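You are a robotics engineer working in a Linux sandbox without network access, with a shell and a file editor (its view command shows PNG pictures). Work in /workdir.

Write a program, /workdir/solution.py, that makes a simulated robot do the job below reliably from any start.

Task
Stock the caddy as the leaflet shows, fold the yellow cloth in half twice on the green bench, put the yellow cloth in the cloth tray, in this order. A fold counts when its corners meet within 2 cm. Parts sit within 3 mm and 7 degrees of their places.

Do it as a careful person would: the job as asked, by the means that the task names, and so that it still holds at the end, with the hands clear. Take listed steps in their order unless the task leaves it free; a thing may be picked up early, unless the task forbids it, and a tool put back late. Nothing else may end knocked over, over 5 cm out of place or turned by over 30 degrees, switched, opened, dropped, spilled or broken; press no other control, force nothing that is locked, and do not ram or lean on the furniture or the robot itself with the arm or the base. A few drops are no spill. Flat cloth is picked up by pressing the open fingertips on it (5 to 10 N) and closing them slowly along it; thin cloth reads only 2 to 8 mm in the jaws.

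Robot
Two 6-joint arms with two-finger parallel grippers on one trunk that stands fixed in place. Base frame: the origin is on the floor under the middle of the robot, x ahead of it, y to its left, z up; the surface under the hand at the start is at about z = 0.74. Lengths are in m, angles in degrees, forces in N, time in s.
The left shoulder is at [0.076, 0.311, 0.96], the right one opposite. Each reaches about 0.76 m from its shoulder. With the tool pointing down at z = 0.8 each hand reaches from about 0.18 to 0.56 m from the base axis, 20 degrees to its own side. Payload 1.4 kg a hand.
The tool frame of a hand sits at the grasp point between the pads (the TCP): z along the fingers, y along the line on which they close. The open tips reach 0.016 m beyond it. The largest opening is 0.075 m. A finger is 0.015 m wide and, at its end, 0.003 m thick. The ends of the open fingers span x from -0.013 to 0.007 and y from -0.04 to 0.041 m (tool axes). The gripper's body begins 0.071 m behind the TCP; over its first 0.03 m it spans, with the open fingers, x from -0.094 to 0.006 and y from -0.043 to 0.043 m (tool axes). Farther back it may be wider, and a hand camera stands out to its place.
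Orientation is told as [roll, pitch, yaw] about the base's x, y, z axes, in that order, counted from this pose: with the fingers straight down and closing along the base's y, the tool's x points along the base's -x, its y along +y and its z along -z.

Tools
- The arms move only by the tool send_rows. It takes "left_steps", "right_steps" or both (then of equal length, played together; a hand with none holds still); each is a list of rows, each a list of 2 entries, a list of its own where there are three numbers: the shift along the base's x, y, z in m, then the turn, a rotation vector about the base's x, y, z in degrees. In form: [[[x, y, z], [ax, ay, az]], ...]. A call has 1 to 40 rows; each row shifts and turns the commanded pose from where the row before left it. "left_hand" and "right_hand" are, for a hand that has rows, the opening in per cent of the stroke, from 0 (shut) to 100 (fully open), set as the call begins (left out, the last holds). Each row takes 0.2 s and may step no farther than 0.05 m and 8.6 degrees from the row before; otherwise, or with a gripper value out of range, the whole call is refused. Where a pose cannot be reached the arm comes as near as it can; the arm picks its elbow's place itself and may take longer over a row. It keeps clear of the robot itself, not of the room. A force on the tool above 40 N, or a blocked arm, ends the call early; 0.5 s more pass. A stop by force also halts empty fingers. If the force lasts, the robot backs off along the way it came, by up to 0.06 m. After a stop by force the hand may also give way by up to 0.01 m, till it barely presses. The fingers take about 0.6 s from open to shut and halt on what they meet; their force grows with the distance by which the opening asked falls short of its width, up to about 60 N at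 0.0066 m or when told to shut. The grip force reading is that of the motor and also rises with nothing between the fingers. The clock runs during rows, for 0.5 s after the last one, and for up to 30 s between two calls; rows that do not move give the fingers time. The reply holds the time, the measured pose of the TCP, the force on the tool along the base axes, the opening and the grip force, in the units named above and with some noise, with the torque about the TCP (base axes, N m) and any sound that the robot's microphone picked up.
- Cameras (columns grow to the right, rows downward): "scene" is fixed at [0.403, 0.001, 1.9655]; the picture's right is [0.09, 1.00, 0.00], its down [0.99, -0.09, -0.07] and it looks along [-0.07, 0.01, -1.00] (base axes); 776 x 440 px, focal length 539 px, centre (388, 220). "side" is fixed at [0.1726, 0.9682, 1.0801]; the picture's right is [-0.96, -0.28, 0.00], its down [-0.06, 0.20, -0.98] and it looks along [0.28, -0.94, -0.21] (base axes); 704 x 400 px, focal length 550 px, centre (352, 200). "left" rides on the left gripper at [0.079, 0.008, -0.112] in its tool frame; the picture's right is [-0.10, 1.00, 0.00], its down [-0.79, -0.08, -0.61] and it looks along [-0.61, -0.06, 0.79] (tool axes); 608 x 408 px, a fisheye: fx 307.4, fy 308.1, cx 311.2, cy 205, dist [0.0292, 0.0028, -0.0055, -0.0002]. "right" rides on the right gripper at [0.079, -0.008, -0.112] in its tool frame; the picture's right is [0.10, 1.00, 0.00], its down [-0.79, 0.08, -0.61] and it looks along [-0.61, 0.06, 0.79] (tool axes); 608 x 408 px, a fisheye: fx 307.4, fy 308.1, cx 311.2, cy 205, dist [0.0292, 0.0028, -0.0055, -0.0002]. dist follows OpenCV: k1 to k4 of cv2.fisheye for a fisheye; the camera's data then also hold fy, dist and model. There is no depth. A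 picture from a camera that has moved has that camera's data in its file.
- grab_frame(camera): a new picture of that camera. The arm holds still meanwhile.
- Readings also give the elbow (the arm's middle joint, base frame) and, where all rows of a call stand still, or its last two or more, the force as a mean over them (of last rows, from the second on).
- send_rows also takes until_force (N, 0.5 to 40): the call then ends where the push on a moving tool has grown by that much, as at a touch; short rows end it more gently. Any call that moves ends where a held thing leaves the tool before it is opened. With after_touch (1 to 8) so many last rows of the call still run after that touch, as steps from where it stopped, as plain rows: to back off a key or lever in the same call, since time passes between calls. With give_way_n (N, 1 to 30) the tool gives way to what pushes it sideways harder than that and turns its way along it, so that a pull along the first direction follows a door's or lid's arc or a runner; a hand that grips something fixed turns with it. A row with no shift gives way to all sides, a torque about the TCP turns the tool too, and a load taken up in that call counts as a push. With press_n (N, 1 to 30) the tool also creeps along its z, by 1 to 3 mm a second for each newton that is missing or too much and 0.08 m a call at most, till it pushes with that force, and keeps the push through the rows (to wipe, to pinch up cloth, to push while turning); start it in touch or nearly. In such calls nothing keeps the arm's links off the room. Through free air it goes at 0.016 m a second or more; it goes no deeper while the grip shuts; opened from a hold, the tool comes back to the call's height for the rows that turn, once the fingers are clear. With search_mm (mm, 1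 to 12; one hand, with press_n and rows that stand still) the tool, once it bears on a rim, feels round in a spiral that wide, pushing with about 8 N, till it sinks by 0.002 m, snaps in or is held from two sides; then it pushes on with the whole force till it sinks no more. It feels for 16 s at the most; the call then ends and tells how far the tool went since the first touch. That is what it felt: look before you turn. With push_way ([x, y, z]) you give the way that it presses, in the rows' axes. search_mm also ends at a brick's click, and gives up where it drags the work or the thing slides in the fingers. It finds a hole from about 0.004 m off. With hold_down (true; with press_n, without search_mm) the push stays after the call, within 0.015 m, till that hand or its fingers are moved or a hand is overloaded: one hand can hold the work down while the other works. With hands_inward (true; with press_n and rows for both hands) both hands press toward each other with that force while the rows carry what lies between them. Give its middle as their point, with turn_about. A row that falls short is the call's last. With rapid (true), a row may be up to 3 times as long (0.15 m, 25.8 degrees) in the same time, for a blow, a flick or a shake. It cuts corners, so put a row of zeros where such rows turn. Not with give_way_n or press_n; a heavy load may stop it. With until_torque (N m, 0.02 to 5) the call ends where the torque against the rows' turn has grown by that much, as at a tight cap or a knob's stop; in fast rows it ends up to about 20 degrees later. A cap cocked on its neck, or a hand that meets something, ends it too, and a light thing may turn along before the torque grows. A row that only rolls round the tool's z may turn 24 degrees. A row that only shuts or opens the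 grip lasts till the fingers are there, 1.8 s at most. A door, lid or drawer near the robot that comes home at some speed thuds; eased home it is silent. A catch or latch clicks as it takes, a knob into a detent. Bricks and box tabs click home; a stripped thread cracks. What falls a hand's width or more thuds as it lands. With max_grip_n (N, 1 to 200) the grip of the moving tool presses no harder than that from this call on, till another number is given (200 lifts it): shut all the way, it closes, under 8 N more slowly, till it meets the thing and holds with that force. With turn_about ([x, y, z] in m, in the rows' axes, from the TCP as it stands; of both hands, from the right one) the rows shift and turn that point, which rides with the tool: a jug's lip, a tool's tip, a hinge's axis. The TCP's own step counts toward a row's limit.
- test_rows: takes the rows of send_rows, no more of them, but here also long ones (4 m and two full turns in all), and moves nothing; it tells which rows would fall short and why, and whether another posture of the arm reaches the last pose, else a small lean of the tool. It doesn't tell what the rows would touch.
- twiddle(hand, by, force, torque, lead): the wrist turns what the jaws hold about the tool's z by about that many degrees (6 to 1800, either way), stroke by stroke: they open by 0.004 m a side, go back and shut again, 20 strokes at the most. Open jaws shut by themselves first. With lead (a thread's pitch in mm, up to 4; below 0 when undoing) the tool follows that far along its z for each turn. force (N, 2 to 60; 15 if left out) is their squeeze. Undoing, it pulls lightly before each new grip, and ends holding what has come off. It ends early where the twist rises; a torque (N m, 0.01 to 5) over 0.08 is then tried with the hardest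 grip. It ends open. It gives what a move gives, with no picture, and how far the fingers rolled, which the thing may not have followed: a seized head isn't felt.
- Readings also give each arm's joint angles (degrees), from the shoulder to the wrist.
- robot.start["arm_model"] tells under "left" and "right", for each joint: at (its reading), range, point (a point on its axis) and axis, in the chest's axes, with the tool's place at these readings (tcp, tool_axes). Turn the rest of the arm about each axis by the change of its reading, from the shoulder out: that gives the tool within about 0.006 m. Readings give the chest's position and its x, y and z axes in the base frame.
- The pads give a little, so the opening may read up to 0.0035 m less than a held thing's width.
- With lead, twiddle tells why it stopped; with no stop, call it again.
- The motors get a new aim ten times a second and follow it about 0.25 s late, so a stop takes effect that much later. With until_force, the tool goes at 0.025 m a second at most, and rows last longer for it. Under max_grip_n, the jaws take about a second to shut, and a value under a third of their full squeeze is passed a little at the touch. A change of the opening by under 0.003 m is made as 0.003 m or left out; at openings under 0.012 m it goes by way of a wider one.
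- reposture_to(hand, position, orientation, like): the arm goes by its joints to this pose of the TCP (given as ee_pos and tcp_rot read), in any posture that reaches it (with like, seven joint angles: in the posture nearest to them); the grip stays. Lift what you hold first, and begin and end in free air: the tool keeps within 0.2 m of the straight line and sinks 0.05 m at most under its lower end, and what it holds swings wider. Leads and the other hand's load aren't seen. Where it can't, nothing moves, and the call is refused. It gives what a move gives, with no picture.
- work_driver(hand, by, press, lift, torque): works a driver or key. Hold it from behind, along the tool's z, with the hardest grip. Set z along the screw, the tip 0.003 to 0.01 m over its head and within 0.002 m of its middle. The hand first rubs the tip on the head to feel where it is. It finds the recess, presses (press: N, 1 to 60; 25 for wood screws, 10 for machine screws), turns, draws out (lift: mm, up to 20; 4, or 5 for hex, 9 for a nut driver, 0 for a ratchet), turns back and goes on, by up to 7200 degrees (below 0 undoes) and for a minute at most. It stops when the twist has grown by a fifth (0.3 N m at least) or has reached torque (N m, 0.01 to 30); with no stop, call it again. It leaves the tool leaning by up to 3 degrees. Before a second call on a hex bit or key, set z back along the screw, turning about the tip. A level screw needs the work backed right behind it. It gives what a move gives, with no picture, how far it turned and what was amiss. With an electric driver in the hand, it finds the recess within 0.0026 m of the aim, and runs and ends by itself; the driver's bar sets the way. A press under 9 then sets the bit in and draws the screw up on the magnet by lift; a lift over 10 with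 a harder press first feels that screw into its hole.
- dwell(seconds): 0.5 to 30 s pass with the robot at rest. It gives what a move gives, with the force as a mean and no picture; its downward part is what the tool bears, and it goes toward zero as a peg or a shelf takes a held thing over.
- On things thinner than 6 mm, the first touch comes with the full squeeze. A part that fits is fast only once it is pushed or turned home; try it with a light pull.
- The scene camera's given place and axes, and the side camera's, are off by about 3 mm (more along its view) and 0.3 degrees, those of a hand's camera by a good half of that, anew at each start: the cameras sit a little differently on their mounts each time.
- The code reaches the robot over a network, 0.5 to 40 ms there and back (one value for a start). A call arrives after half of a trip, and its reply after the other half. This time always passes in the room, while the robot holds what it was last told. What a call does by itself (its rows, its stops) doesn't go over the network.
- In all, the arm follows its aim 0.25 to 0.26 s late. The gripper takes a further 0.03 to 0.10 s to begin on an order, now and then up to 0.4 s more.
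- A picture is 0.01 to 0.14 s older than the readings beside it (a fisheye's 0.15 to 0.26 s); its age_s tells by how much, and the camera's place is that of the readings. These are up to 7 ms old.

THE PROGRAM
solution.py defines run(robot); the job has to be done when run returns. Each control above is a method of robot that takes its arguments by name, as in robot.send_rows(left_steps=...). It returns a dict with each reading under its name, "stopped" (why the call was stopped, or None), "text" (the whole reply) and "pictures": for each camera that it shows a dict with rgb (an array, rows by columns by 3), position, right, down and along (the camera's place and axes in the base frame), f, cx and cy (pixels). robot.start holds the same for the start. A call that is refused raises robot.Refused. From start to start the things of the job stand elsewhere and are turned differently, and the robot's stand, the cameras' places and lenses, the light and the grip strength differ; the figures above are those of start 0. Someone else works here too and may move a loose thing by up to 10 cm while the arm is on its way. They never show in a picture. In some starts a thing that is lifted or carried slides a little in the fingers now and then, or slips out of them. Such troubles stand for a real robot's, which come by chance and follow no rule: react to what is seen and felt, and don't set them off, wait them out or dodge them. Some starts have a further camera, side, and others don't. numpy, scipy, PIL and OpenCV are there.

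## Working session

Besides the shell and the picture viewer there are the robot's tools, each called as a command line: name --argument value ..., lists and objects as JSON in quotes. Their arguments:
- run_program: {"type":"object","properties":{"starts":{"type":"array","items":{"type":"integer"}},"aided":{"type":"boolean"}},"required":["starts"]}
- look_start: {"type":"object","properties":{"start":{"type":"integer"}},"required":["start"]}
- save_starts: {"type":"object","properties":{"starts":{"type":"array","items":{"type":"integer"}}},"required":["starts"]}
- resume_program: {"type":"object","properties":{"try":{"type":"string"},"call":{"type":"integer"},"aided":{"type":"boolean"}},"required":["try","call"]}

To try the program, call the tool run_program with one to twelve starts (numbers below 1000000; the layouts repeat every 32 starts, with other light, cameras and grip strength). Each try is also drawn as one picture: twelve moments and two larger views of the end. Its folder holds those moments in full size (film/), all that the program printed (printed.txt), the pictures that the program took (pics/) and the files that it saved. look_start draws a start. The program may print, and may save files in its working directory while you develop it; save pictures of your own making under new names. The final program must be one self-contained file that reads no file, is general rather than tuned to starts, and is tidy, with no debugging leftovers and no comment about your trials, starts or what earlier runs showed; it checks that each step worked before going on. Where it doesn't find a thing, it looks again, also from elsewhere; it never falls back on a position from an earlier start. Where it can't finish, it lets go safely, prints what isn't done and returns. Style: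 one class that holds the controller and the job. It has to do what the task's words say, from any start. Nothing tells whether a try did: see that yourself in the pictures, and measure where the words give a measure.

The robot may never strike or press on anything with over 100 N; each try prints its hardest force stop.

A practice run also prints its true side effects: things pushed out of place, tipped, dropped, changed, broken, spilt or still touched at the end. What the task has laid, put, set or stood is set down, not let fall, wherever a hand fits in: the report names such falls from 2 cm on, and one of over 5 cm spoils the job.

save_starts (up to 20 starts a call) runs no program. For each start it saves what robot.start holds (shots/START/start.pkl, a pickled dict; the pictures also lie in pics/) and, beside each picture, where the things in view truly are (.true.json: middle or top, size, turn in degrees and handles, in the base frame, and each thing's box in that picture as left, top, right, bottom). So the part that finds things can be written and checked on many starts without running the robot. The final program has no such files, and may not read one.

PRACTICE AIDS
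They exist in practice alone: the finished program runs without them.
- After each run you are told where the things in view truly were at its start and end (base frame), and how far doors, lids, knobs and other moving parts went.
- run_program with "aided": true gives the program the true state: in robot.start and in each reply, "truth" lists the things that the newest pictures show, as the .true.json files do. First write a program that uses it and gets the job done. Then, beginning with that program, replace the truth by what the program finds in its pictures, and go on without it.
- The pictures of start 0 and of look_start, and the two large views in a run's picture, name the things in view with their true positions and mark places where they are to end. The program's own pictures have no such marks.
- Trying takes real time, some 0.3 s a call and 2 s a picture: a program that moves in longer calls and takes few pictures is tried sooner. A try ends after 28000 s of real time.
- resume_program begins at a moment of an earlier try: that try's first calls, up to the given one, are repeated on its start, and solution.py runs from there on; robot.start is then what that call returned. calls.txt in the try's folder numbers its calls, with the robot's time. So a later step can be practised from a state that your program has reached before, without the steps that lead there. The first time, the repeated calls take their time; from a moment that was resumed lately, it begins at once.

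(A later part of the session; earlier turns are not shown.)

```bash
cd /workdir/src; cat e_cloth.py
```

```text
    # ---- seeing the cloth
    # Its corners are numbered anticlockwise, and edge k runs from corner k to the next. Edge 0 is the newest fold;
    # of the flat cloth, the edge on the right. The cloth's frame lies in its middle, with its x along edge 0.

    def corners(self, errors=None):
        return self.cloth + (self.errors if errors is None else errors)[self.slot["cloth"]].reshape(4, 3)

    def place_cloth(self, corners, doubt):
        """Starts afresh on corners that are about here."""
        slot, self.cloth = self.slot["cloth"], corners
        self.errors[slot] = self.doubt[slot] = self.doubt[:, slot] = 0
        self.doubt[slot, slot] = np.diag([doubt ** 2, doubt ** 2, 0] * 4)

    @staticmethod
    def edge_frame(corners, edge, corner):
        """A frame at one of an edge's corners, with its x pointing off the cloth."""
        return pose(corners[corner], rot_z(bearing(corners[(edge + 1) % 4] - corners[edge]) - np.pi / 2))

    def cloth_frame(self, corners):
        """The cloth's frame, whose y is the line of the next fold, and half of its spans."""
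        right, left = corners[:2].mean(0), corners[2:].mean(0)
        across = unit((left - right) * (1, 1, 0) if self.folds != 1 else np.cross(UP, corners[2] - corners[3]))
        half = np.array([norm(corners[2] - corners[3]), (left - right) @ across]) / 2
        return pose(np.r_[(left - half[1] * across)[:2], TABLE], rot_z(bearing(across) - np.pi / 2)), half

    def sight_cloth(self):
        """Learns from the cloth's outline near its corners in the newest picture. Gives the (corner, edge) pairs seen."""
        def offsets(errors, rays):
            eye = self.eye(camera, errors)
            rays = rays @ eye[:3, :3].T
            points = eye[:3, 3] + rays * (level - eye[2, 3]) / rays[..., 2:]
            return apply(inv(self.edge_frame(self.corners(errors), edge, corner)), points)

        camera, seen = self.view.camera, set()
        mask_out(self.view, [apply(frame, lattice(*np.c_[-kind.half, kind.half], (0, kind.height))) for kind, frame in self.bodies()])
        patch = cloth_patch(self.view)
        if patch is None:
            return seen
        rays, normals = apply(inv(self.view.pose), patch.rim[patch.free]), patch.normals[patch.free]
        for span, corner, way in itertools.product(((0.045, 0.09), (0.006, 0.045)), range(4), (1, -1)):
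            edge = (corner - (way < 0)) % 4
            frame, thickness = self.edge_frame(self.corners(), edge, corner), self.cloth[corner, 2] - TABLE
            beyond, _, above = apply(inv(frame), self.view.pose[:3, 3])
            level = TABLE + (thickness if beyond < 0 else 0.5 * MM)
            out, along, _ = offsets(self.errors, rays).T
            piece = np.flatnonzero((normals @ frame[:3, 0] > 0.85) & (way * along > span[0]) & (way * along < span[1]) & (abs(out) < 0.07))
            if len(piece) < 6:
                continue
            piece = piece[abs(out[piece] - np.sort(out[piece])[len(piece) // 2]) < 4 * MM]
            ray = rays[piece].mean(0)
            slope = self.sensitivity(lambda errors: pose(offsets(errors, ray)), camera, "cloth")[0]
            noise = 0.3 * thickness * (1 + abs(beyond) / above) + 0.02 * abs(along[piece].mean()) + 0.5 * norm(ray) / self.view.focal[0]
            spread, miss = slope @ self.doubt @ slope + noise ** 2, offsets(self.errors, ray)[0]
            if len(piece) >= 6 and miss ** 2 < 16 * spread:
                gain = self.doubt @ slope / spread
                self.errors -= gain * miss
                self.doubt -= np.outer(gain, gain) * spread
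                seen.add((corner, edge))
        self.say("SIGHT", camera, len(seen), *(self.corners()[:, :2] * 1000))
        return seen

    def survey_cloth(self):
        for _ in range(3):
            self.look_from_above()
            patch = cloth_patch(self.view)
            if patch is not None:
                options = [np.roll(corners_of(patch), k, 0) for k in range(4)]
                corners = min(options, key=lambda option: abs(wrap(bearing(option[1] - option[0]) - self.cloth_yaw)))
                self.place_cloth(corners + np.outer(CORNER_HEIGHTS[self.folds], MM * UP), 0.02)
                self.sight_cloth()
                return self.corners()
        raise RuntimeError("the cloth is nowhere to be seen")

    # ---- planning the cloth's moves

    def bench_cost(self):
        """A function that tells how badly the cloth would lie on a rectangle, given by its frame and half its spans."""
        floor, things = room_map(self.overview, "bench", "yellow"), cKDTree(self.obstacles()[:, :2])

        def cost(frame, half):
            points = apply(frame, lattice(*np.linspace(-half, half, 11).T, [0]))
            room = min(floor(points).min() + 0.015, things.query(points[:, :2])[0].min())
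            return (max(0.02 - room, 0) / 0.008) ** 2

        return cost

    @staticmethod
    def fingertips(place, heading, tilt, roll=0.0):
        """The tool's pose with the tips of its leaning fingers at a place."""
        return pose(place, leaning(heading, tilt) @ rot_z(-roll)) @ pose(-TIP)

    @staticmethod
    def course_strain(hand, tools, obstacles, opening=0.04):
        """The mean strain of poses near the bench. To press there, an arm must be neither stretched nor close to the body."""
        strain = 0
        for tool in tools:
            spare = body_margin(hand, tool) - 0.012, inverse(hand, tool)[2] - JOINT_LOW[2]
            if min(spare) <= 0 or strain == np.inf:
                return np.inf
            strain += strain_of(hand, shifted(tool, 8 * MM * UP), opening, obstacles) + (0.01 / spare[0]) ** 2 + (14 * DEG / spare[1]) ** 2
        return strain / len(tools)

    def fold_grasp(self, hand, tilt, half_width):
        """A tool's pose in the fold's frame: at one end of the fold, leaning in along it, and closing across it."""
        return self.fingertips((0, SIDE[hand] * (half_width - P["inset"][self.folds][hand == "right"]), 0), -SIDE[hand] * np.pi / 2, tilt)

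    def laying(self, end, way):
        """The fold's poses from hanging to lying at end, with the cloth trailing toward way times its x."""
        drag, roll = P["drag"][self.folds], P["roll"][self.folds] * DEG
        return [end @ pose((way * (P["trail"] * share + drag), 0, P["low"] + (P["hang"] - P["low"]) * share), rot_y(-way * roll * (1 - 0.3 * share)))
                for share in np.linspace(1, 0, 8)] + [end @ pose(P["low"] * UP, rot_y(-way * roll))]

    def plan_fold(self, fold, half, cost, obstacles):
        """The easiest way to pinch the cloth along the fold and lay it down near by."""
        ends, best = [], Bag(strain=np.inf)
        for way, back, aside in itertools.product(P["ways"][self.folds], np.arange(0, 0.16, 0.03), np.arange(-0.04, 0.05, 0.02)):
            end = fold @ pose((-way * back, aside, 0))
            lying = end @ pose((way * SHEET / 4, 0, 0))
            ends.append((cost(lying, np.array([SHEET / 4 + 0.01, half[1]])) + (norm(lying[:2, 3] - WORK_PLACE) / 0.08) ** 2, way, end))
        pinching = {hand: {tilt * DEG: k / 4 + self.course_strain(hand, [fold @ self.fold_grasp(hand, tilt * DEG, half[1])], obstacles)
                           for k, tilt in enumerate(P["tilts"][self.folds][hand == "right"])} for hand in HANDS}
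        least = sum(min(strains.values()) for strains in pinching.values())
        for strain, way, end in sorted(ends, key=lambda option: option[0])[:16]:
            if strain + least >= best.strain:
                break
            tilts = {}
            for hand in HANDS:
                strains = {tilt: first + self.course_strain(hand, [frame @ self.fold_grasp(hand, tilt, half[1]) for frame in self.laying(end, way)[::-8]], obstacles, 0.02)
                           for tilt, first in pinching[hand].items() if first < np.inf}
                tilts[hand] = min(strains, key=strains.get)
                strain += strains[tilts[hand]]
            if strain < best.strain:
                best = Bag(strain=strain, tilts=tilts, end=end, way=way)
        best.strain += cost(fold, half)
        return best

    def plan_slide(self, start, half, cost, obstacles):
        """The best way to slide the cloth, under two pressing hands, to where it is easy to fold."""
        def between(end, share):
            return pose(start[:3, 3] + share * (end - start)[:3, 3], blend(start, end, share)[:3, :3])

        ends, best = [], Bag(strain=np.inf)
        for x, y, yaw in itertools.product(np.arange(-0.06, 0.07, 0.02), np.arange(-0.1, 0.11, 0.02), (-20, -10, 0, 10, 20)):
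            end = pose((*(WORK_PLACE + (x, y)), TABLE), rot_z(yaw * DEG))
            effort = norm(difference(start, end) / (0.2, 0.2, 1, 1, 1, 1.5)) ** 2 + 0.2 * cost(between(end, 0.6), half)
            ends.append((effort + cost(end, half) + (np.hypot(x, y) / 0.08) ** 2 + (yaw / 20) ** 2, effort, end))
        spots = np.array(PRESS_SPOTS[self.folds])
        spots = spots * (-1 if self.folds and start[1, 0] > 0.3 else 1, 1, 1)
        for _, strain, end in sorted(ends, key=lambda option: option[0])[:20]:
            strain += self.plan_fold(end, half, cost, obstacles).strain
            if strain >= best.strain:
                continue
            shares, options = np.linspace(0, 1, 9), {hand: [] for hand in HANDS}
            for hand, spot in zip(HANDS, spots):
                places = [apply(between(end, share), spot * (1 + 0.03 * share)) for share in shares]
                headings = np.array([bearing(place - SHOULDER[hand]) for place in places])
                rolls = difference(start, end)[5] * shares - headings
                for tilt, offset in itertools.product((10, 20, 30, 38), (0, -35, 35)):
                    tools = [self.fingertips(place, heading, tilt * DEG, roll - rolls[[0, -1]].mean() + offset * DEG)
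                             for place, heading, roll in zip(places, headings, rolls)]
                    options[hand].append((self.course_strain(hand, tools[::4], obstacles, 0), tools))
                options[hand] = sorted(options[hand], key=lambda option: option[0])[:4]
            for (first, left), (second, right) in itertools.product(*options.values()):
                total = strain + 0.3 * (first + second)
                if total < best.strain:
                    total += (0.03 / max(min(map(hands_apart, left[::2], right[::2])) - 0.015, 1e-4)) ** 2
                if total < best.strain:
                    best = Bag(strain=total, tools={"left": left, "right": right}, end=end)
        return best

    # ---- handling the cloth

    def rise(self, hands, height=0.06):
        self.move({hand: shifted(self.frame(hand), height * UP) for hand in hands}, pace=0.02)

    def carry(self, tools, **options):
        """Moves the hands together through lists of poses."""
        self.follow({hand: [inverse(hand, tool) for tool in tools[hand]] for hand in tools}, **options)

    def close_in(self, goals):
        """Brings the hands down near to their goals, a function of the cloth's place, which they refine by looking."""
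        def above(height):
            return {hand: shifted(tool, height * UP) for hand, tool in goals().items()}

        self.travel(above(0.1))
        for height in (0.05, 0.015):
            for hand in goals():
                self.look(hand)
                self.sight_cloth()
            self.move(above(height), pace=0.02)
        for hand in goals():
            self.look(hand)
            self.sight_cloth()

    def press(self, goals, push):
        """Lowers the fingertips onto the cloth, and only then bears down on it."""
        self.carry({hand: [shifted(tool, 4 * MM * UP), tool, tool] for hand, tool in goals.items()}, pace=0.008, push=push, settle=2)

    def slide_cloth(self, slide):
        push = dict.fromkeys(HANDS, -P["slide"] * UP)
        self.grip(dict.fromkeys(HANDS, 0))
        self.travel({hand: shifted(tools[0], 0.04 * UP) for hand, tools in slide.tools.items()})
        self.press({hand: tools[0] for hand, tools in slide.tools.items()}, push)
        self.carry({hand: tools[1:] for hand, tools in slide.tools.items()}, pace=0.012, push=push, pushing=True)
        self.rise(HANDS)
        self.cloth_yaw = bearing(slide.end[:, 0])

    def pinch(self, goals, width=None):
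        stage, hands = self.folds, list(goals())
        self.grip(dict.fromkeys(hands, P["w"][stage]))
        self.close_in(goals)
        tools, push = goals(), dict.fromkeys(hands, -P["f"][stage] * UP)
        self.press(tools, push)
        if width is not None:
            frame, half = self.cloth_frame(self.corners())
            tools = {hand: shifted(tools[hand], SIDE[hand] * max(width - half[1], 0) * frame[:3, 1]) for hand in hands}
            push = {hand: push[hand] + SIDE[hand] * P["pull"][stage] * frame[:3, 1] for hand in hands}
            self.move(tools, push=push, pace=0.006)
        self.cl("touch", *hands)
        if P["relief"][stage]:
            self.grip(dict.fromkeys(hands, P["w"][stage] - P["relief"][stage][0]), force=P["g"][stage], rows=4)
            self.move(tools, push={hand: push[hand] * P["relief"][stage][1] for hand in hands}, pace=0.01)
        self.grip(dict.fromkeys(hands, 0), force=P["g"][stage], rows=12 if P["g"][stage] < 8 else 6)
        soft = {hand: self.arms[hand].gap for hand in hands}
        self.grip(dict.fromkeys(hands, 0), force=P["firm"][stage])
        self.say("PINCH", *["%s soft %.1f firm %.1f %s" % (hand, soft[hand] * 1000, self.arms[hand].gap * 1000, self.arms[hand].force) for hand in soft])
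        self.cl("pinched", *soft)

    def make_room(self):
        """Slides the cloth to where both hands can fold it, and gives the plan for that."""
        for attempt in range(4):
            (frame, half), cost, obstacles = self.cloth_frame(self.survey_cloth()), self.bench_cost(), self.obstacles()
            self.cl("survey")
            plan = self.plan_fold(frame, half, cost, obstacles)
            self.say("HERE %.1f" % plan.strain, frame[:2, 3] * 1000, round(bearing(frame[:, 0]) / DEG), half * 2000)
            if plan.strain < 6 + 2 * attempt or attempt == 3:
                break
            slide = self.plan_slide(frame, half, cost, obstacles)
            if slide.strain >= plan.strain - 2:
                break
            self.say("SLIDE %.1f" % slide.strain, slide.end[:2, 3] * 1000, round(bearing(slide.end[:, 0]) / DEG))
            self.slide_cloth(slide)
        if plan.strain == np.inf:
            raise RuntimeError("there is no room to fold the cloth")
        self.say("PLAN %.1f" % plan.strain, plan.way, plan.end[:2, 3] * 1000, [round(t / DEG) for t in plan.tilts.values()])
        return plan

    def fold(self):
        """Pinches the cloth at both ends of its midline, lifts it till both halves hang, and lays it down sideways."""
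        def goals():
            frame, half = self.cloth_frame(self.corners())
            return {hand: frame @ self.fold_grasp(hand, tilt, half[1]) for hand, tilt in plan.tilts.items()}

        def take(frames, stretch, **options):
            self.carry({hand: [frame @ self.fold_grasp(hand, tilt, width + stretch) for frame in frames] for hand, tilt in plan.tilts.items()}, **options)

        plan, stretch = self.make_room(), P["stretch"][self.folds]
        self.pinch(goals, 0 if self.folds else SHEET / 2)
        fold, half = self.cloth_frame(self.corners())
        width, path = half[1] if self.folds else SHEET / 2, self.laying(plan.end, plan.way)
        top = shifted(fold, P["hang"] * UP)
        take([shifted(fold, 0.015 * UP)], stretch, pace=0.008)
        take([blend(fold, top, share) for share in np.linspace(0.25, 1, 6)], stretch, pace=0.025)
        take([blend(top, path[0], share) for share in np.linspace(0.125, 1, 8)], stretch, pace=0.025, settle=3)
        self.cl("lifted", *HANDS)
        take(path, stretch, pace=0.015)
        take(path[-1:], 0, pace=0.01)
        self.cl("laid", *HANDS)
        self.grip(dict.fromkeys(HANDS, P["rel"]), rows=3)
        self.move({hand: self.frame(hand) @ pose(-0.04 * UP) for hand in HANDS}, pace=0.015)
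        self.rise(HANDS, 0.05)
        self.folds, self.cloth_yaw, self.closed_end = self.folds + 1, bearing(plan.end[:, 0]) - plan.way * np.pi / 2, plan.way

    def towing(self, start, end, hold, approach):
        """Poses of the point hold, given in the cloth's frame, by which it tows the cloth from start to end."""
        ahead, tray = unit(hold), inv(self.frame("tray"))
        first, last = (apply(frame, -0.025 * ahead) for frame in (start, end))
        knots = np.array([first, first + 0.015 * start[:3, :3] @ ahead, last - approach * end[:3, :3] @ ahead, last])
        t = np.linspace(0, 1, 200)[:, None] ** 2
        track = np.c_[(1 - t) ** 3, 3 * t * (1 - t) ** 2, 3 * t ** 2 * (1 - t), t ** 3] @ knots
        headings = np.unwrap(bearing((np.c_[(1 - t) ** 2, 2 * t * (1 - t), t ** 2] @ np.diff(knots, axis=0)).T))
        places = track + (norm(hold) + 0.025) * np.c_[np.cos(headings), np.sin(headings), 0 * headings]
        gone = np.r_[0, np.cumsum(norm(np.diff(places, axis=0), axis=1))]
        outside = np.maximum(abs(apply(tray, places)[:, :2]).max(1) - TRAY.half[0], 0)
        heights = np.minimum(np.interp(outside, (0.06, 0.12), (P["high"], 0.015)), 0.012 + 1.2 * (gone[-1] - gone))
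        picks = np.searchsorted(gone, np.linspace(0, gone[-1] - 1e-6, 19))
        return [pose(places[k] + heights[k] * UP, rot_z(headings[k] - bearing(ahead))) for k in picks], gone[-1], abs(np.diff(headings)).sum()

    def plan_stowing(self, start, half):
        obstacles, options, best = self.obstacles(), [], Bag(strain=np.inf)
        for (angle, at, deep), quarter, askew, approach in itertools.product(P["holds"], range(4), (0, -12, 12), (0.1, 0.2, 0.3)):
            hold = np.array([self.closed_end * max(half[0] - at, 0), deep - half[1], 0])
            end = self.frame("tray") @ pose(rotation=rot_z(quarter * np.pi / 2 + askew * DEG))
            path, length, turning = self.towing(start, end @ pose(0.008 * unit(hold)), hold, approach)
            options.append((turning ** 2 + length / 0.15 + (askew / 10) ** 2 + 0.1 / approach, hold, path, self.closed_end * angle * DEG, (angle, quarter, askew, approach, round(turning / DEG))))
        for effort, hold, path, angle, info in sorted(options, key=lambda option: option[0]):
            for heading, tilt in itertools.product((0, np.pi), (0, 10, 20, 30, 40)):
                grasp, strain = self.fingertips((0, 0, 0), angle + heading, tilt * DEG), effort + (tilt / 35) ** 2
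                if strain < best.strain:
                    strain += self.course_strain("right", [start @ pose(hold) @ grasp], obstacles)
                if strain < best.strain:
                    strain += self.course_strain("right", [frame @ grasp for frame in path[:0:-3]], obstacles)
                if strain < best.strain:
                    best = Bag(strain=strain, grasp=grasp, hold=hold, angle=angle, path=path, info=(*info, round(heading), tilt))
        if best.strain == np.inf:
            raise RuntimeError("there is no way to the tray")
        self.say("PLAN3 %.1f" % best.strain, best.info)
        return best

    def stow_cloth(self):
        """Tows the folded cloth by its last fold over the tray's rim."""
        def goals():
            frame, now = self.cloth_frame(self.corners())
            return {"right": frame @ pose(plan.hold * np.r_[now / half, 0], turn(P["lean"] * DEG * heading_vector(plan.angle))) @ plan.grasp}

        start, half = self.cloth_frame(self.survey_cloth())
        self.cl("FOLD2")
        plan = self.plan_stowing(start, half)
        self.pinch(goals)
        tools = [frame @ plan.grasp for frame in plan.path]
        self.carry({"right": tools[:7]}, pace=0.015)
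        self.cl("turned", "right")
        self.carry({"right": tools[7:15]}, pace=0.015)
        self.cl("over", "right")
        self.carry({"right": tools[15:]}, pace=0.015)
        self.cl("laid", "right")
        self.grip({"right": 0.03}, rows=3)
        self.rise(["right"], 0.06)
```

```bash
cd /workdir/src; cat b_vision.py
```

```text
# ---------------------------------------------------------------- pictures

# A tone is (log red/green, log blue/green, log brightness), each less that of the bench. A colour is
# a streak in the first two, from its pale end to its deep one, with a width and a range of brightness.
COLOURS = {
    "bench": ((0, 0), (0, 0), 0.07, -0.8, 0.35), "grey": ((0.2, 0.11), (0.25, 0.21), 0.07, -1.5, 1.3),
    "white": ((0.2, 0.11), (0.23, 0.2), 0.1, 0.2, 1.5), "label": ((0.19, 0.07), (0.13, 0.31), 0.09, -0.8, 0.4),
    "black": ((0.07, 0.04), (0.25, 0.11), 0.17, -3, -0.65), "murky": ((0.02, -0.04), (0.42, -0.19), 0.12, -1.9, -0.6),
    "brown": ((0.35, -0.04), (0.74, -0.34), 0.13, -2, -0.45), "yellow": ((0.32, -0.42), (0.34, -0.9), 0.17, -1, 0.7),
    "orange": ((0.7, -0.28), (0.9, -1.0), 0.14, -0.9, 0.6), "red": ((0.72, -0.02), (1.27, -0.16), 0.15, -1.8, 0.1),
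    "purple": ((0.16, 0.3), (0.54, 0.81), 0.11, -1.6, -0.3), "blue": ((-0.06, 0.45), (-0.38, 0.91), 0.17, -1.5, 0.4),
    "green": ((-0.22, -0.14), (-0.58, -0.39), 0.11, -1.2, 0.3),
}


def likeness(tones, colour, shade=0.0):
    """How well tones match a colour, from 0 to 1. shade is how much darker it may be than in the open."""
    pale, deep, width, darkest, brightest = COLOURS[colour]
    red, blue, light = tones[..., 0] - pale[0], tones[..., 1] - pale[1], tones[..., 2]
    dr, db = deep[0] - pale[0], deep[1] - pale[1]
    depth = np.clip((red * dr + blue * db) / (dr ** 2 + db ** 2 + 1e-9), 0, 1)
    aside = np.maximum(np.hypot(red - depth * dr, blue - depth * db) - width, 0)
    return np.exp(-((aside / 0.04) ** 2 + ((light - np.clip(light, darkest - shade, brightest)) / 0.15) ** 2) / 2)


def camera_pose(picture):
    return pose(picture["position"], Rotation.from_matrix(
        np.array([picture["right"], picture["down"], picture["along"]]).T).as_matrix())


def view_of(picture, usual_tone):
    """A picture made ready for measuring. usual_tone stands in where little of the bench shows."""
    rgb = picture["rgb"].astype(np.float32)
    logs = np.log(cv2.GaussianBlur(rgb, (0, 0), 0.8) + 8)
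    tones = np.dstack([logs[..., 0] - logs[..., 1], logs[..., 2] - logs[..., 1], logs.mean(2)])
    bench = (tones[..., 0] < -0.1) & (tones[..., 0] > -0.42) & (tones[..., 1] < 0.02) & (tones[..., 2] > 3.5)
    tone = np.median(tones[bench], 0) if bench.sum() > 4000 else usual_tone
    tones -= tone
    weight, light = (cv2.blur(cv2.blur(layer.astype(np.float32), (61, 61)), (61, 61))
                     for layer in (bench, bench * tones[..., 2]))
    tones[..., 2] -= light / (weight + 0.01)
    return Bag(image=cv2.GaussianBlur(np.log(rgb + 20), (0, 0), 0.6), tones=tones, tone=tone,
               clear=np.ones(bench.shape, np.uint8), pose=camera_pose(picture), shade=0.0,
               focal=np.array([picture["f"], picture.get("fy", picture["f"])]),
               centre=np.array([picture["cx"], picture["cy"]]),
               fisheye=np.array(picture["dist"]) if picture.get("model") == "fisheye" else None)


def pixels(view, points):
    """Where points, given in the camera's axes, show in its picture."""
    if view.fisheye is None:
        return points[..., :2] / np.maximum(points[..., 2:], 1e-3) * view.focal + view.centre
    aside = np.maximum(np.hypot(points[..., 0], points[..., 1]), 1e-9)
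    angle = np.minimum(np.arctan2(aside, points[..., 2]), 1.5)
    bent = angle * np.polyval([*view.fisheye[::-1], 1], angle ** 2)
    return points[..., :2] * (bent / aside)[..., None] * view.focal + view.centre


def project(view, points):
    return pixels(view, apply(inv(view.pose), points))


def sample(image, spots):
    """The image's values at pixel positions of any shape; zero outside it."""
    flat = spots.reshape(-1, 2).astype(np.float32)
    padded = np.resize(flat, (len(flat) // 1024 + 1, 1024, 2)) if len(flat) else np.zeros((1, 1024, 2), np.float32)
    values = cv2.remap(image, padded, None, cv2.INTER_LINEAR).reshape(-1, *image.shape[2:])
    return values[:len(flat)].reshape(spots.shape[:-1] + image.shape[2:])


def mask_out(view, hulls):
    """Marks the picture's rim and what lies behind convex pieces, given by their corners, as not clear."""
    for corners in hulls:
        points = corners[:, None] + np.linspace(0, 1, 7)[:, None, None, None] * (corners - corners[:, None])
        points = apply(inv(view.pose), points.reshape(-1, 3))
        points = points[unit(points)[:, 2] > 0.3]
        if len(points):
            cv2.fillConvexPoly(view.clear, cv2.convexHull(pixels(view, points).astype(np.int32)), 0)
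    if view.fisheye is not None:
        view.clear &= cv2.circle(np.zeros_like(view.clear), tuple(int(c) for c in view.centre), 340, 1, -1)
    view.clear = cv2.erode(view.clear, np.ones((9, 9), np.uint8), borderValue=0)


def colour_support(view, kind, points, normals, shifts=0, seen=True):
    """How well the colours agree with a kind whose skin lies at points, which may hold many placings."""
    spots = project(view, points) + shifts
    weights = np.maximum((unit(view.pose[:3, 3] - points) * normals).sum(-1) - 0.15, 0) * seen
    total = weights.sum(-1) + 1e-6
    weights = weights * sample(view.clear, spots)
    tones = sample(view.tones, spots)
    matches, shares = [], []
    for colour, band in kind.bands:
        area = weights[..., band].sum(-1)
        matches.append((weights[..., band] * likeness(tones[..., band, :], colour, view.shade)).sum(-1) / (area + 1e-6))
        shares.append(np.minimum(area / total, 0.15) + 1e-6)
    logs = (np.log(np.array(matches) + 0.1) * shares).sum(0) / np.sum(shares, 0)
    return (np.exp(logs) - 0.1) * np.minimum(weights.sum(-1) / total / 0.3, 1)


def contrast(change):
    """The size of a change in the log image, counting colour more than brightness."""
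    light = change.mean(-1, keepdims=True)
    return np.sqrt(light[..., 0] ** 2 + 3 * ((change - light) ** 2).sum(-1))


def firmness(slope):
    return slope ** 2 / (slope ** 2 + 0.04 ** 2)


def visible_edges(view, kind, frame, others):
    """The visible edge points in the kind's frame, their pixels, their normals there, and the share in view."""
    eye = view.pose[:3, 3]
    step = 4 * norm(eye - apply(frame, kind.middle)) / view.focal[0]
    points, directions = edges(kind.shape, apply(inv(frame), eye), max(step, kind.reach / 25))
    own = ~hidden(apply(frame, points), eye, [(kind, frame)])
    points, directions = points[own], directions[own]
    spots = project(view, apply(frame, points))
    along = unit(project(view, apply(frame, points + 1e-4 * directions)) - spots)
    keep = sample(view.clear, spots) > 0
    keep[keep] = ~hidden(apply(frame, points[keep]), eye, others)
    return points[keep], spots[keep], along[keep, ::-1] * (-1, 1), keep.sum() / max(len(keep), 1)


def nearest_edges(offsets, slopes, expected, spread):
    """On each profile across an edge, the firm step nearest to where it is expected, and its weight."""
    peaks = (slopes[:, 1:-1] >= slopes[:, :-2]) & (slopes[:, 1:-1] > slopes[:, 2:])
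    merit = peaks * firmness(slopes[:, 1:-1]) * np.exp(-0.5 * ((offsets[1:-1] - expected[:, None]) / spread) ** 2)
    row, best = np.arange(len(slopes)), merit.argmax(1)
    before, top, after = (slopes[row, best + k] for k in range(3))
    fine = np.clip(0.25 * (before - after) / np.minimum(before - 2 * top + after, -1e-9), -0.25, 0.25)
    return offsets[best + 1] + fine, merit[row, best]


def best_shift(view, kind, frame, spots, normals, radius):
    """The shift in the picture, within a radius, at which a kind's edges and colours agree best."""
    span = np.arange(-radius, radius + 0.1, max(1.0, radius / 24))
    shifts = lattice(span, span)
    shifts = shifts[norm(shifts, axis=1) <= radius, None]
    few = slice(None, None, len(spots) // 150 + 1)
    at, across = spots[few] + shifts, normals[few]
    support = firmness(contrast(sample(view.image, at + across) - sample(view.image, at - across)) / 2)
    merit = (support * sample(view.clear, at)).mean(1) * (1 - 0.2 * (norm(shifts[:, 0], axis=1) / radius) ** 2)
    likely = np.argsort(-merit)[:150]
    colours = colour_support(view, kind, apply(frame, kind.points), kind.normals @ frame[:3, :3].T, shifts[likely])
    return shifts[likely[np.argmax(merit[likely] * (0.3 + colours))], 0]


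def register(view, kind, frame, covariance, others):
    """Fits a kind's edges to the picture, starting from a pose with the covariance of its twist.

    Gives None if too little of it would show; else the twist found, its covariance, the share
    of the thing that is in view, and how well its edges and colours agree with the picture.
    """
    twist, information, offsets = np.zeros(6), inv(covariance), np.arange(-7, 7.1, 0.5)
    for stage, spread in enumerate((None, 2.5, 1.6, 1.0)):
        placed = frame @ nudge(twist)
        points, spots, normals, share = visible_edges(view, kind, placed, others)
        if len(points) < 10 or share < 0.15:
            return None
        moved = [project(view, apply(frame @ nudge(twist + step), points)) for step in 1e-5 * np.eye(6)]
        jacobian = np.stack([((there - spots) * normals).sum(1) / 1e-5 for there in moved], 1)
        if stage == 0:
            radius = 3.5 * np.sqrt(np.percentile(((jacobian @ covariance) * jacobian).sum(1), 80))
            if radius > 3:
                shift = best_shift(view, kind, placed, spots, normals, min(radius, 60))
                weighted = jacobian.T / len(points)
                twist = np.linalg.solve(information + weighted @ jacobian, weighted @ (normals @ shift))
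            continue
        line = spots[:, None] + np.arange(-7.5, 7.6, 0.5)[:, None] * normals[:, None]
        beside = normals[:, None, ::-1] * (-1, 1)
        profile = sum(sample(view.image, line + k * beside) for k in (-1.5, 0, 1.5)) / 3
        slopes, start = contrast(profile[:, 2:] - profile[:, :-2]), twist
        for _ in range(3):
            found, weights = nearest_edges(offsets, slopes, jacobian @ (twist - start), spread)
            weighted = jacobian.T * weights
            posterior = inv(information + weighted @ jacobian)
            twist = posterior @ weighted @ (found + jacobian @ start)
    placed = frame @ nudge(twist)
    points = apply(placed, kind.points)
    colours = colour_support(view, kind, points, kind.normals @ placed[:3, :3].T,
                             seen=~hidden(points, view.pose[:3, 3], others))
    return Bag(twist=twist, covariance=posterior, pose=placed, share=share, edges=weights.mean(),
               quality=weights.mean() * np.sqrt(max(colours, 0)), surprise=np.sqrt(twist @ information @ twist))


def convincing(fit, least=0.33):
    return fit is not None and fit.edges > 0.42 and fit.quality > least


def resting(kind, lying):
    """A kind's poses on the bench about the vertical through its middle: upright, or on its side."""
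    if not lying:
        yaws = [0] if kind.round else np.arange(0, 90 if kind is TRAY else 180, 7.5) * DEG
        return [pose(TABLE * UP, rot_z(yaw)) for yaw in yaws]
    return [pose((TABLE + kind.half[0]) * UP, rot_z(yaw) @ rot_y(np.pi / 2)) @ pose(-kind.middle[2] * UP)
            for yaw in np.arange(0, 360, 12) * DEG]


def resting_doubt(frame, shift, yaw, tipping=0.2 * DEG):
    """The covariance of the twist of a thing that rests on the bench, but only roughly at this pose."""
    axes = np.kron(np.eye(2), frame[:3, :3])
    return axes.T @ np.diag(np.square([shift, shift, 0.08 * tipping, tipping, tipping, yaw])) @ axes


def on_bench(view, points):
    """The share of the clear ones among points, along their last axis but one, that show bench or cloth."""
    spots = project(view, points)
    clear, tones = sample(view.clear, spots), sample(view.tones, spots)
    return (clear * np.maximum(likeness(tones, "bench"), likeness(tones, "yellow"))).sum(-1) / (clear.sum(-1) + 1)


def detect(view, kind, places, others, lying=False):
    """The best convincing fit of a kind that rests on the bench near any of the places, or None."""
    large = kind in (CADDY, TRAY)
    offsets = np.c_[places, np.zeros(len(places))]
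    radius = kind.reach if lying else norm(kind.half) if not kind.round else kind.half[0]
    ring = np.array([heading_vector(angle) for angle in np.arange(0, 360, 18) * DEG])
    surround = np.minimum(on_bench(view, offsets[:, None] + (radius + 10 * MM) * ring + TABLE * UP) / 0.55, 1)
    core = offsets[:, None] + 0.6 * kind.half.min() * ring[::4] + TABLE * UP
    core = core + UP * (kind.half[0] if lying else kind.middle[2] * np.linspace(0.5, 1.8, 5)[:, None])
    promising = (surround > 0.5) & (on_bench(view, core) < (0.3 if large else 0.7))
    offsets, surround = offsets[promising], surround[promising]
    few = np.random.default_rng(0).permutation(len(kind.points))[:50 if large else 140]
    sketch = Bag(bands=[(colour, band[few]) for colour, band in kind.bands])
    frames, merits, fits = resting(kind, lying), [], []
    for frame in frames:
        merits.append(surround * colour_support(view, sketch, apply(frame, kind.points[few]) + offsets[:, None],
                                                kind.normals[few] @ frame[:3, :3].T))
        if not lying and not kind.round:
            margin = apply(frame, loop(kind.shape[0], 16 * MM, 0, kind.reach / 3)[0])
            merits[-1] *= 0.5 + 0.5 * on_bench(view, margin + offsets[:, None])
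    merits = np.array(merits)
    for _ in range(6):
        if merits.size == 0 or merits.max() < 0.2:
            break
        which, where = np.unravel_index(merits.argmax(), merits.shape)
        merits[:, norm(offsets - offsets[where], axis=1) < 0.3 * kind.reach] = 0
        for spin in (0, 180) if kind is CADDY else (0,) if kind.round else (0, -15, 15, -30, 30):
            frame = pose(offsets[where], rot_z(spin * DEG)) @ frames[which]
            yaw = 0.01 * DEG if kind.round and not lying else 6 * DEG
            fit = register(view, kind, frame, resting_doubt(frame, 4 * MM, yaw), others)
            if convincing(fit, 0.47) and fit.share > 0.4 and not overlaps(kind, fit.pose, others):
                fits.append(fit)
    return max(fits, key=lambda fit: fit.quality, default=None)


def overlaps(kind, frame, others):
    middle = apply(frame, kind.middle)
    return any((abs(apply(inv(there), middle)[:2]) < other.half + 0.4 * kind.half.min()).all()
               and abs(apply(inv(there), middle)[2]) < other.height + 0.04 for other, there in others)


def table_map(view, layer, height=TABLE, cell=CELL):
    """A layer of the picture laid out on a level plane, and the place of each of its cells."""
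    xs, ys = np.arange(0.1, 1.1, cell), np.arange(-0.85, 0.85, cell)
    places = lattice(xs, ys, [height]).reshape(len(xs), len(ys), 3)
    return sample(layer.astype(np.float32), project(view, places)), places


def room_map(view, *colours):
    """A function that tells how far places lie within the part of the bench that shows these colours; outside, below 0."""
    layer, places = table_map(view, np.max([likeness(view.tones, colour) for colour in colours], 0) * view.clear)
    inside = cv2.medianBlur((layer > 0.15).astype(np.uint8), 5)
    depth = CELL * (cv2.distanceTransform(inside, cv2.DIST_L2, 5) - cv2.distanceTransform(1 - inside, cv2.DIST_L2, 5))
    return lambda points: sample(depth, (points[..., 1::-1] - places[0, 0, 1::-1]) / CELL)


def largest_patch(mask):
    count, labels, stats, _ = cv2.connectedComponentsWithStats(mask.astype(np.uint8))
    return labels == 1 + stats[1:, cv2.CC_STAT_AREA].argmax() if count > 1 else np.zeros(mask.shape, bool)


def find_leaflet(view, others):
    """The four corners of the leaflet that leans back behind the work, foot first, or None."""
    paper, places = table_map(view, likeness(view.tones, "white") * view.clear)
    bench = largest_patch(table_map(view, likeness(view.tones, "bench"))[0] > 0.5).astype(np.uint8)
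    cv2.fillConvexPoly(bench, cv2.convexHull(cv2.findNonZero(bench)), 1)
    paper = (paper > 0.3) & (places[..., 0] > 0.56) & (bench > 0)
    for kind, frame in others:
        paper &= (abs(apply(inv(frame), places)[..., :2]) > kind.half + 0.012).any(-1)
    paper = largest_patch(cv2.morphologyEx(paper.astype(np.uint8), cv2.MORPH_CLOSE, np.ones((5, 5), np.uint8)))
    if paper.sum() < 300:
        return None
    hull = cv2.approxPolyDP(cv2.convexHull(places[paper][:, :2].astype(np.float32)), 0.008, True)[:, 0]
    sides = [(a, b) for a, b in zip(hull, np.roll(hull, -1, 0)) if a[1] - b[1] > max(1.7 * abs(a[0] - b[0]), 0.12)]
    if not sides:
        return None
    foot = np.c_[np.array(min(sides, key=lambda side: side[0][0] + side[1][0])), [TABLE] * 2]
    return np.r_[foot, foot + 0.125 * np.cross(UP, unit(foot[1] - foot[0])) + 0.265 * UP]


def cloth_patch(view):
    """The yellow cloth on the bench: its area, the points of its outline with their normals, and which are in clear view."""
    cell = CELL / 2
    yellow, places = table_map(view, likeness(view.tones, "yellow", view.shade), TABLE + MM, cell)
    clear = table_map(view, view.clear, TABLE + MM, cell)[0] > 0.99
    patch = cv2.morphologyEx(((yellow > 0.5) & clear).astype(np.uint8), cv2.MORPH_CLOSE, np.ones((3, 3), np.uint8))
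    contours = cv2.findContours(patch, cv2.RETR_EXTERNAL, cv2.CHAIN_APPROX_NONE)[0]
    areas = np.array([cv2.contourArea(contour) * cell ** 2 for contour in contours])
    if areas.max(initial=0) < 0.001:
        return None
    kept = np.flatnonzero(areas > (0.5 if view.fisheye is None else 0.05) * areas.max())
    columns, rows = np.concatenate([contours[k][:, 0] for k in kept]).T
    free = cv2.erode(clear.astype(np.uint8), np.ones((5, 5), np.uint8))[rows, columns] > 0
    slopes = np.gradient(cv2.GaussianBlur(patch.astype(np.float32), (0, 0), 2))
    normals = -unit(np.c_[slopes[0][rows, columns], slopes[1][rows, columns], np.zeros(len(rows))])
    return Bag(area=areas[kept].sum(), rim=places[rows, columns] + cell / 2 * normals, normals=normals, free=free)


def corners_of(patch):
    """The corners of the box round a patch of cloth, anticlockwise from the near right one."""
    box = np.c_[cv2.boxPoints(cv2.minAreaRect(patch.rim[:, :2].astype(np.float32))), [TABLE] * 4]
    return box[np.argsort([wrap(bearing(corner - box.mean(0))) for corner in box])]
```

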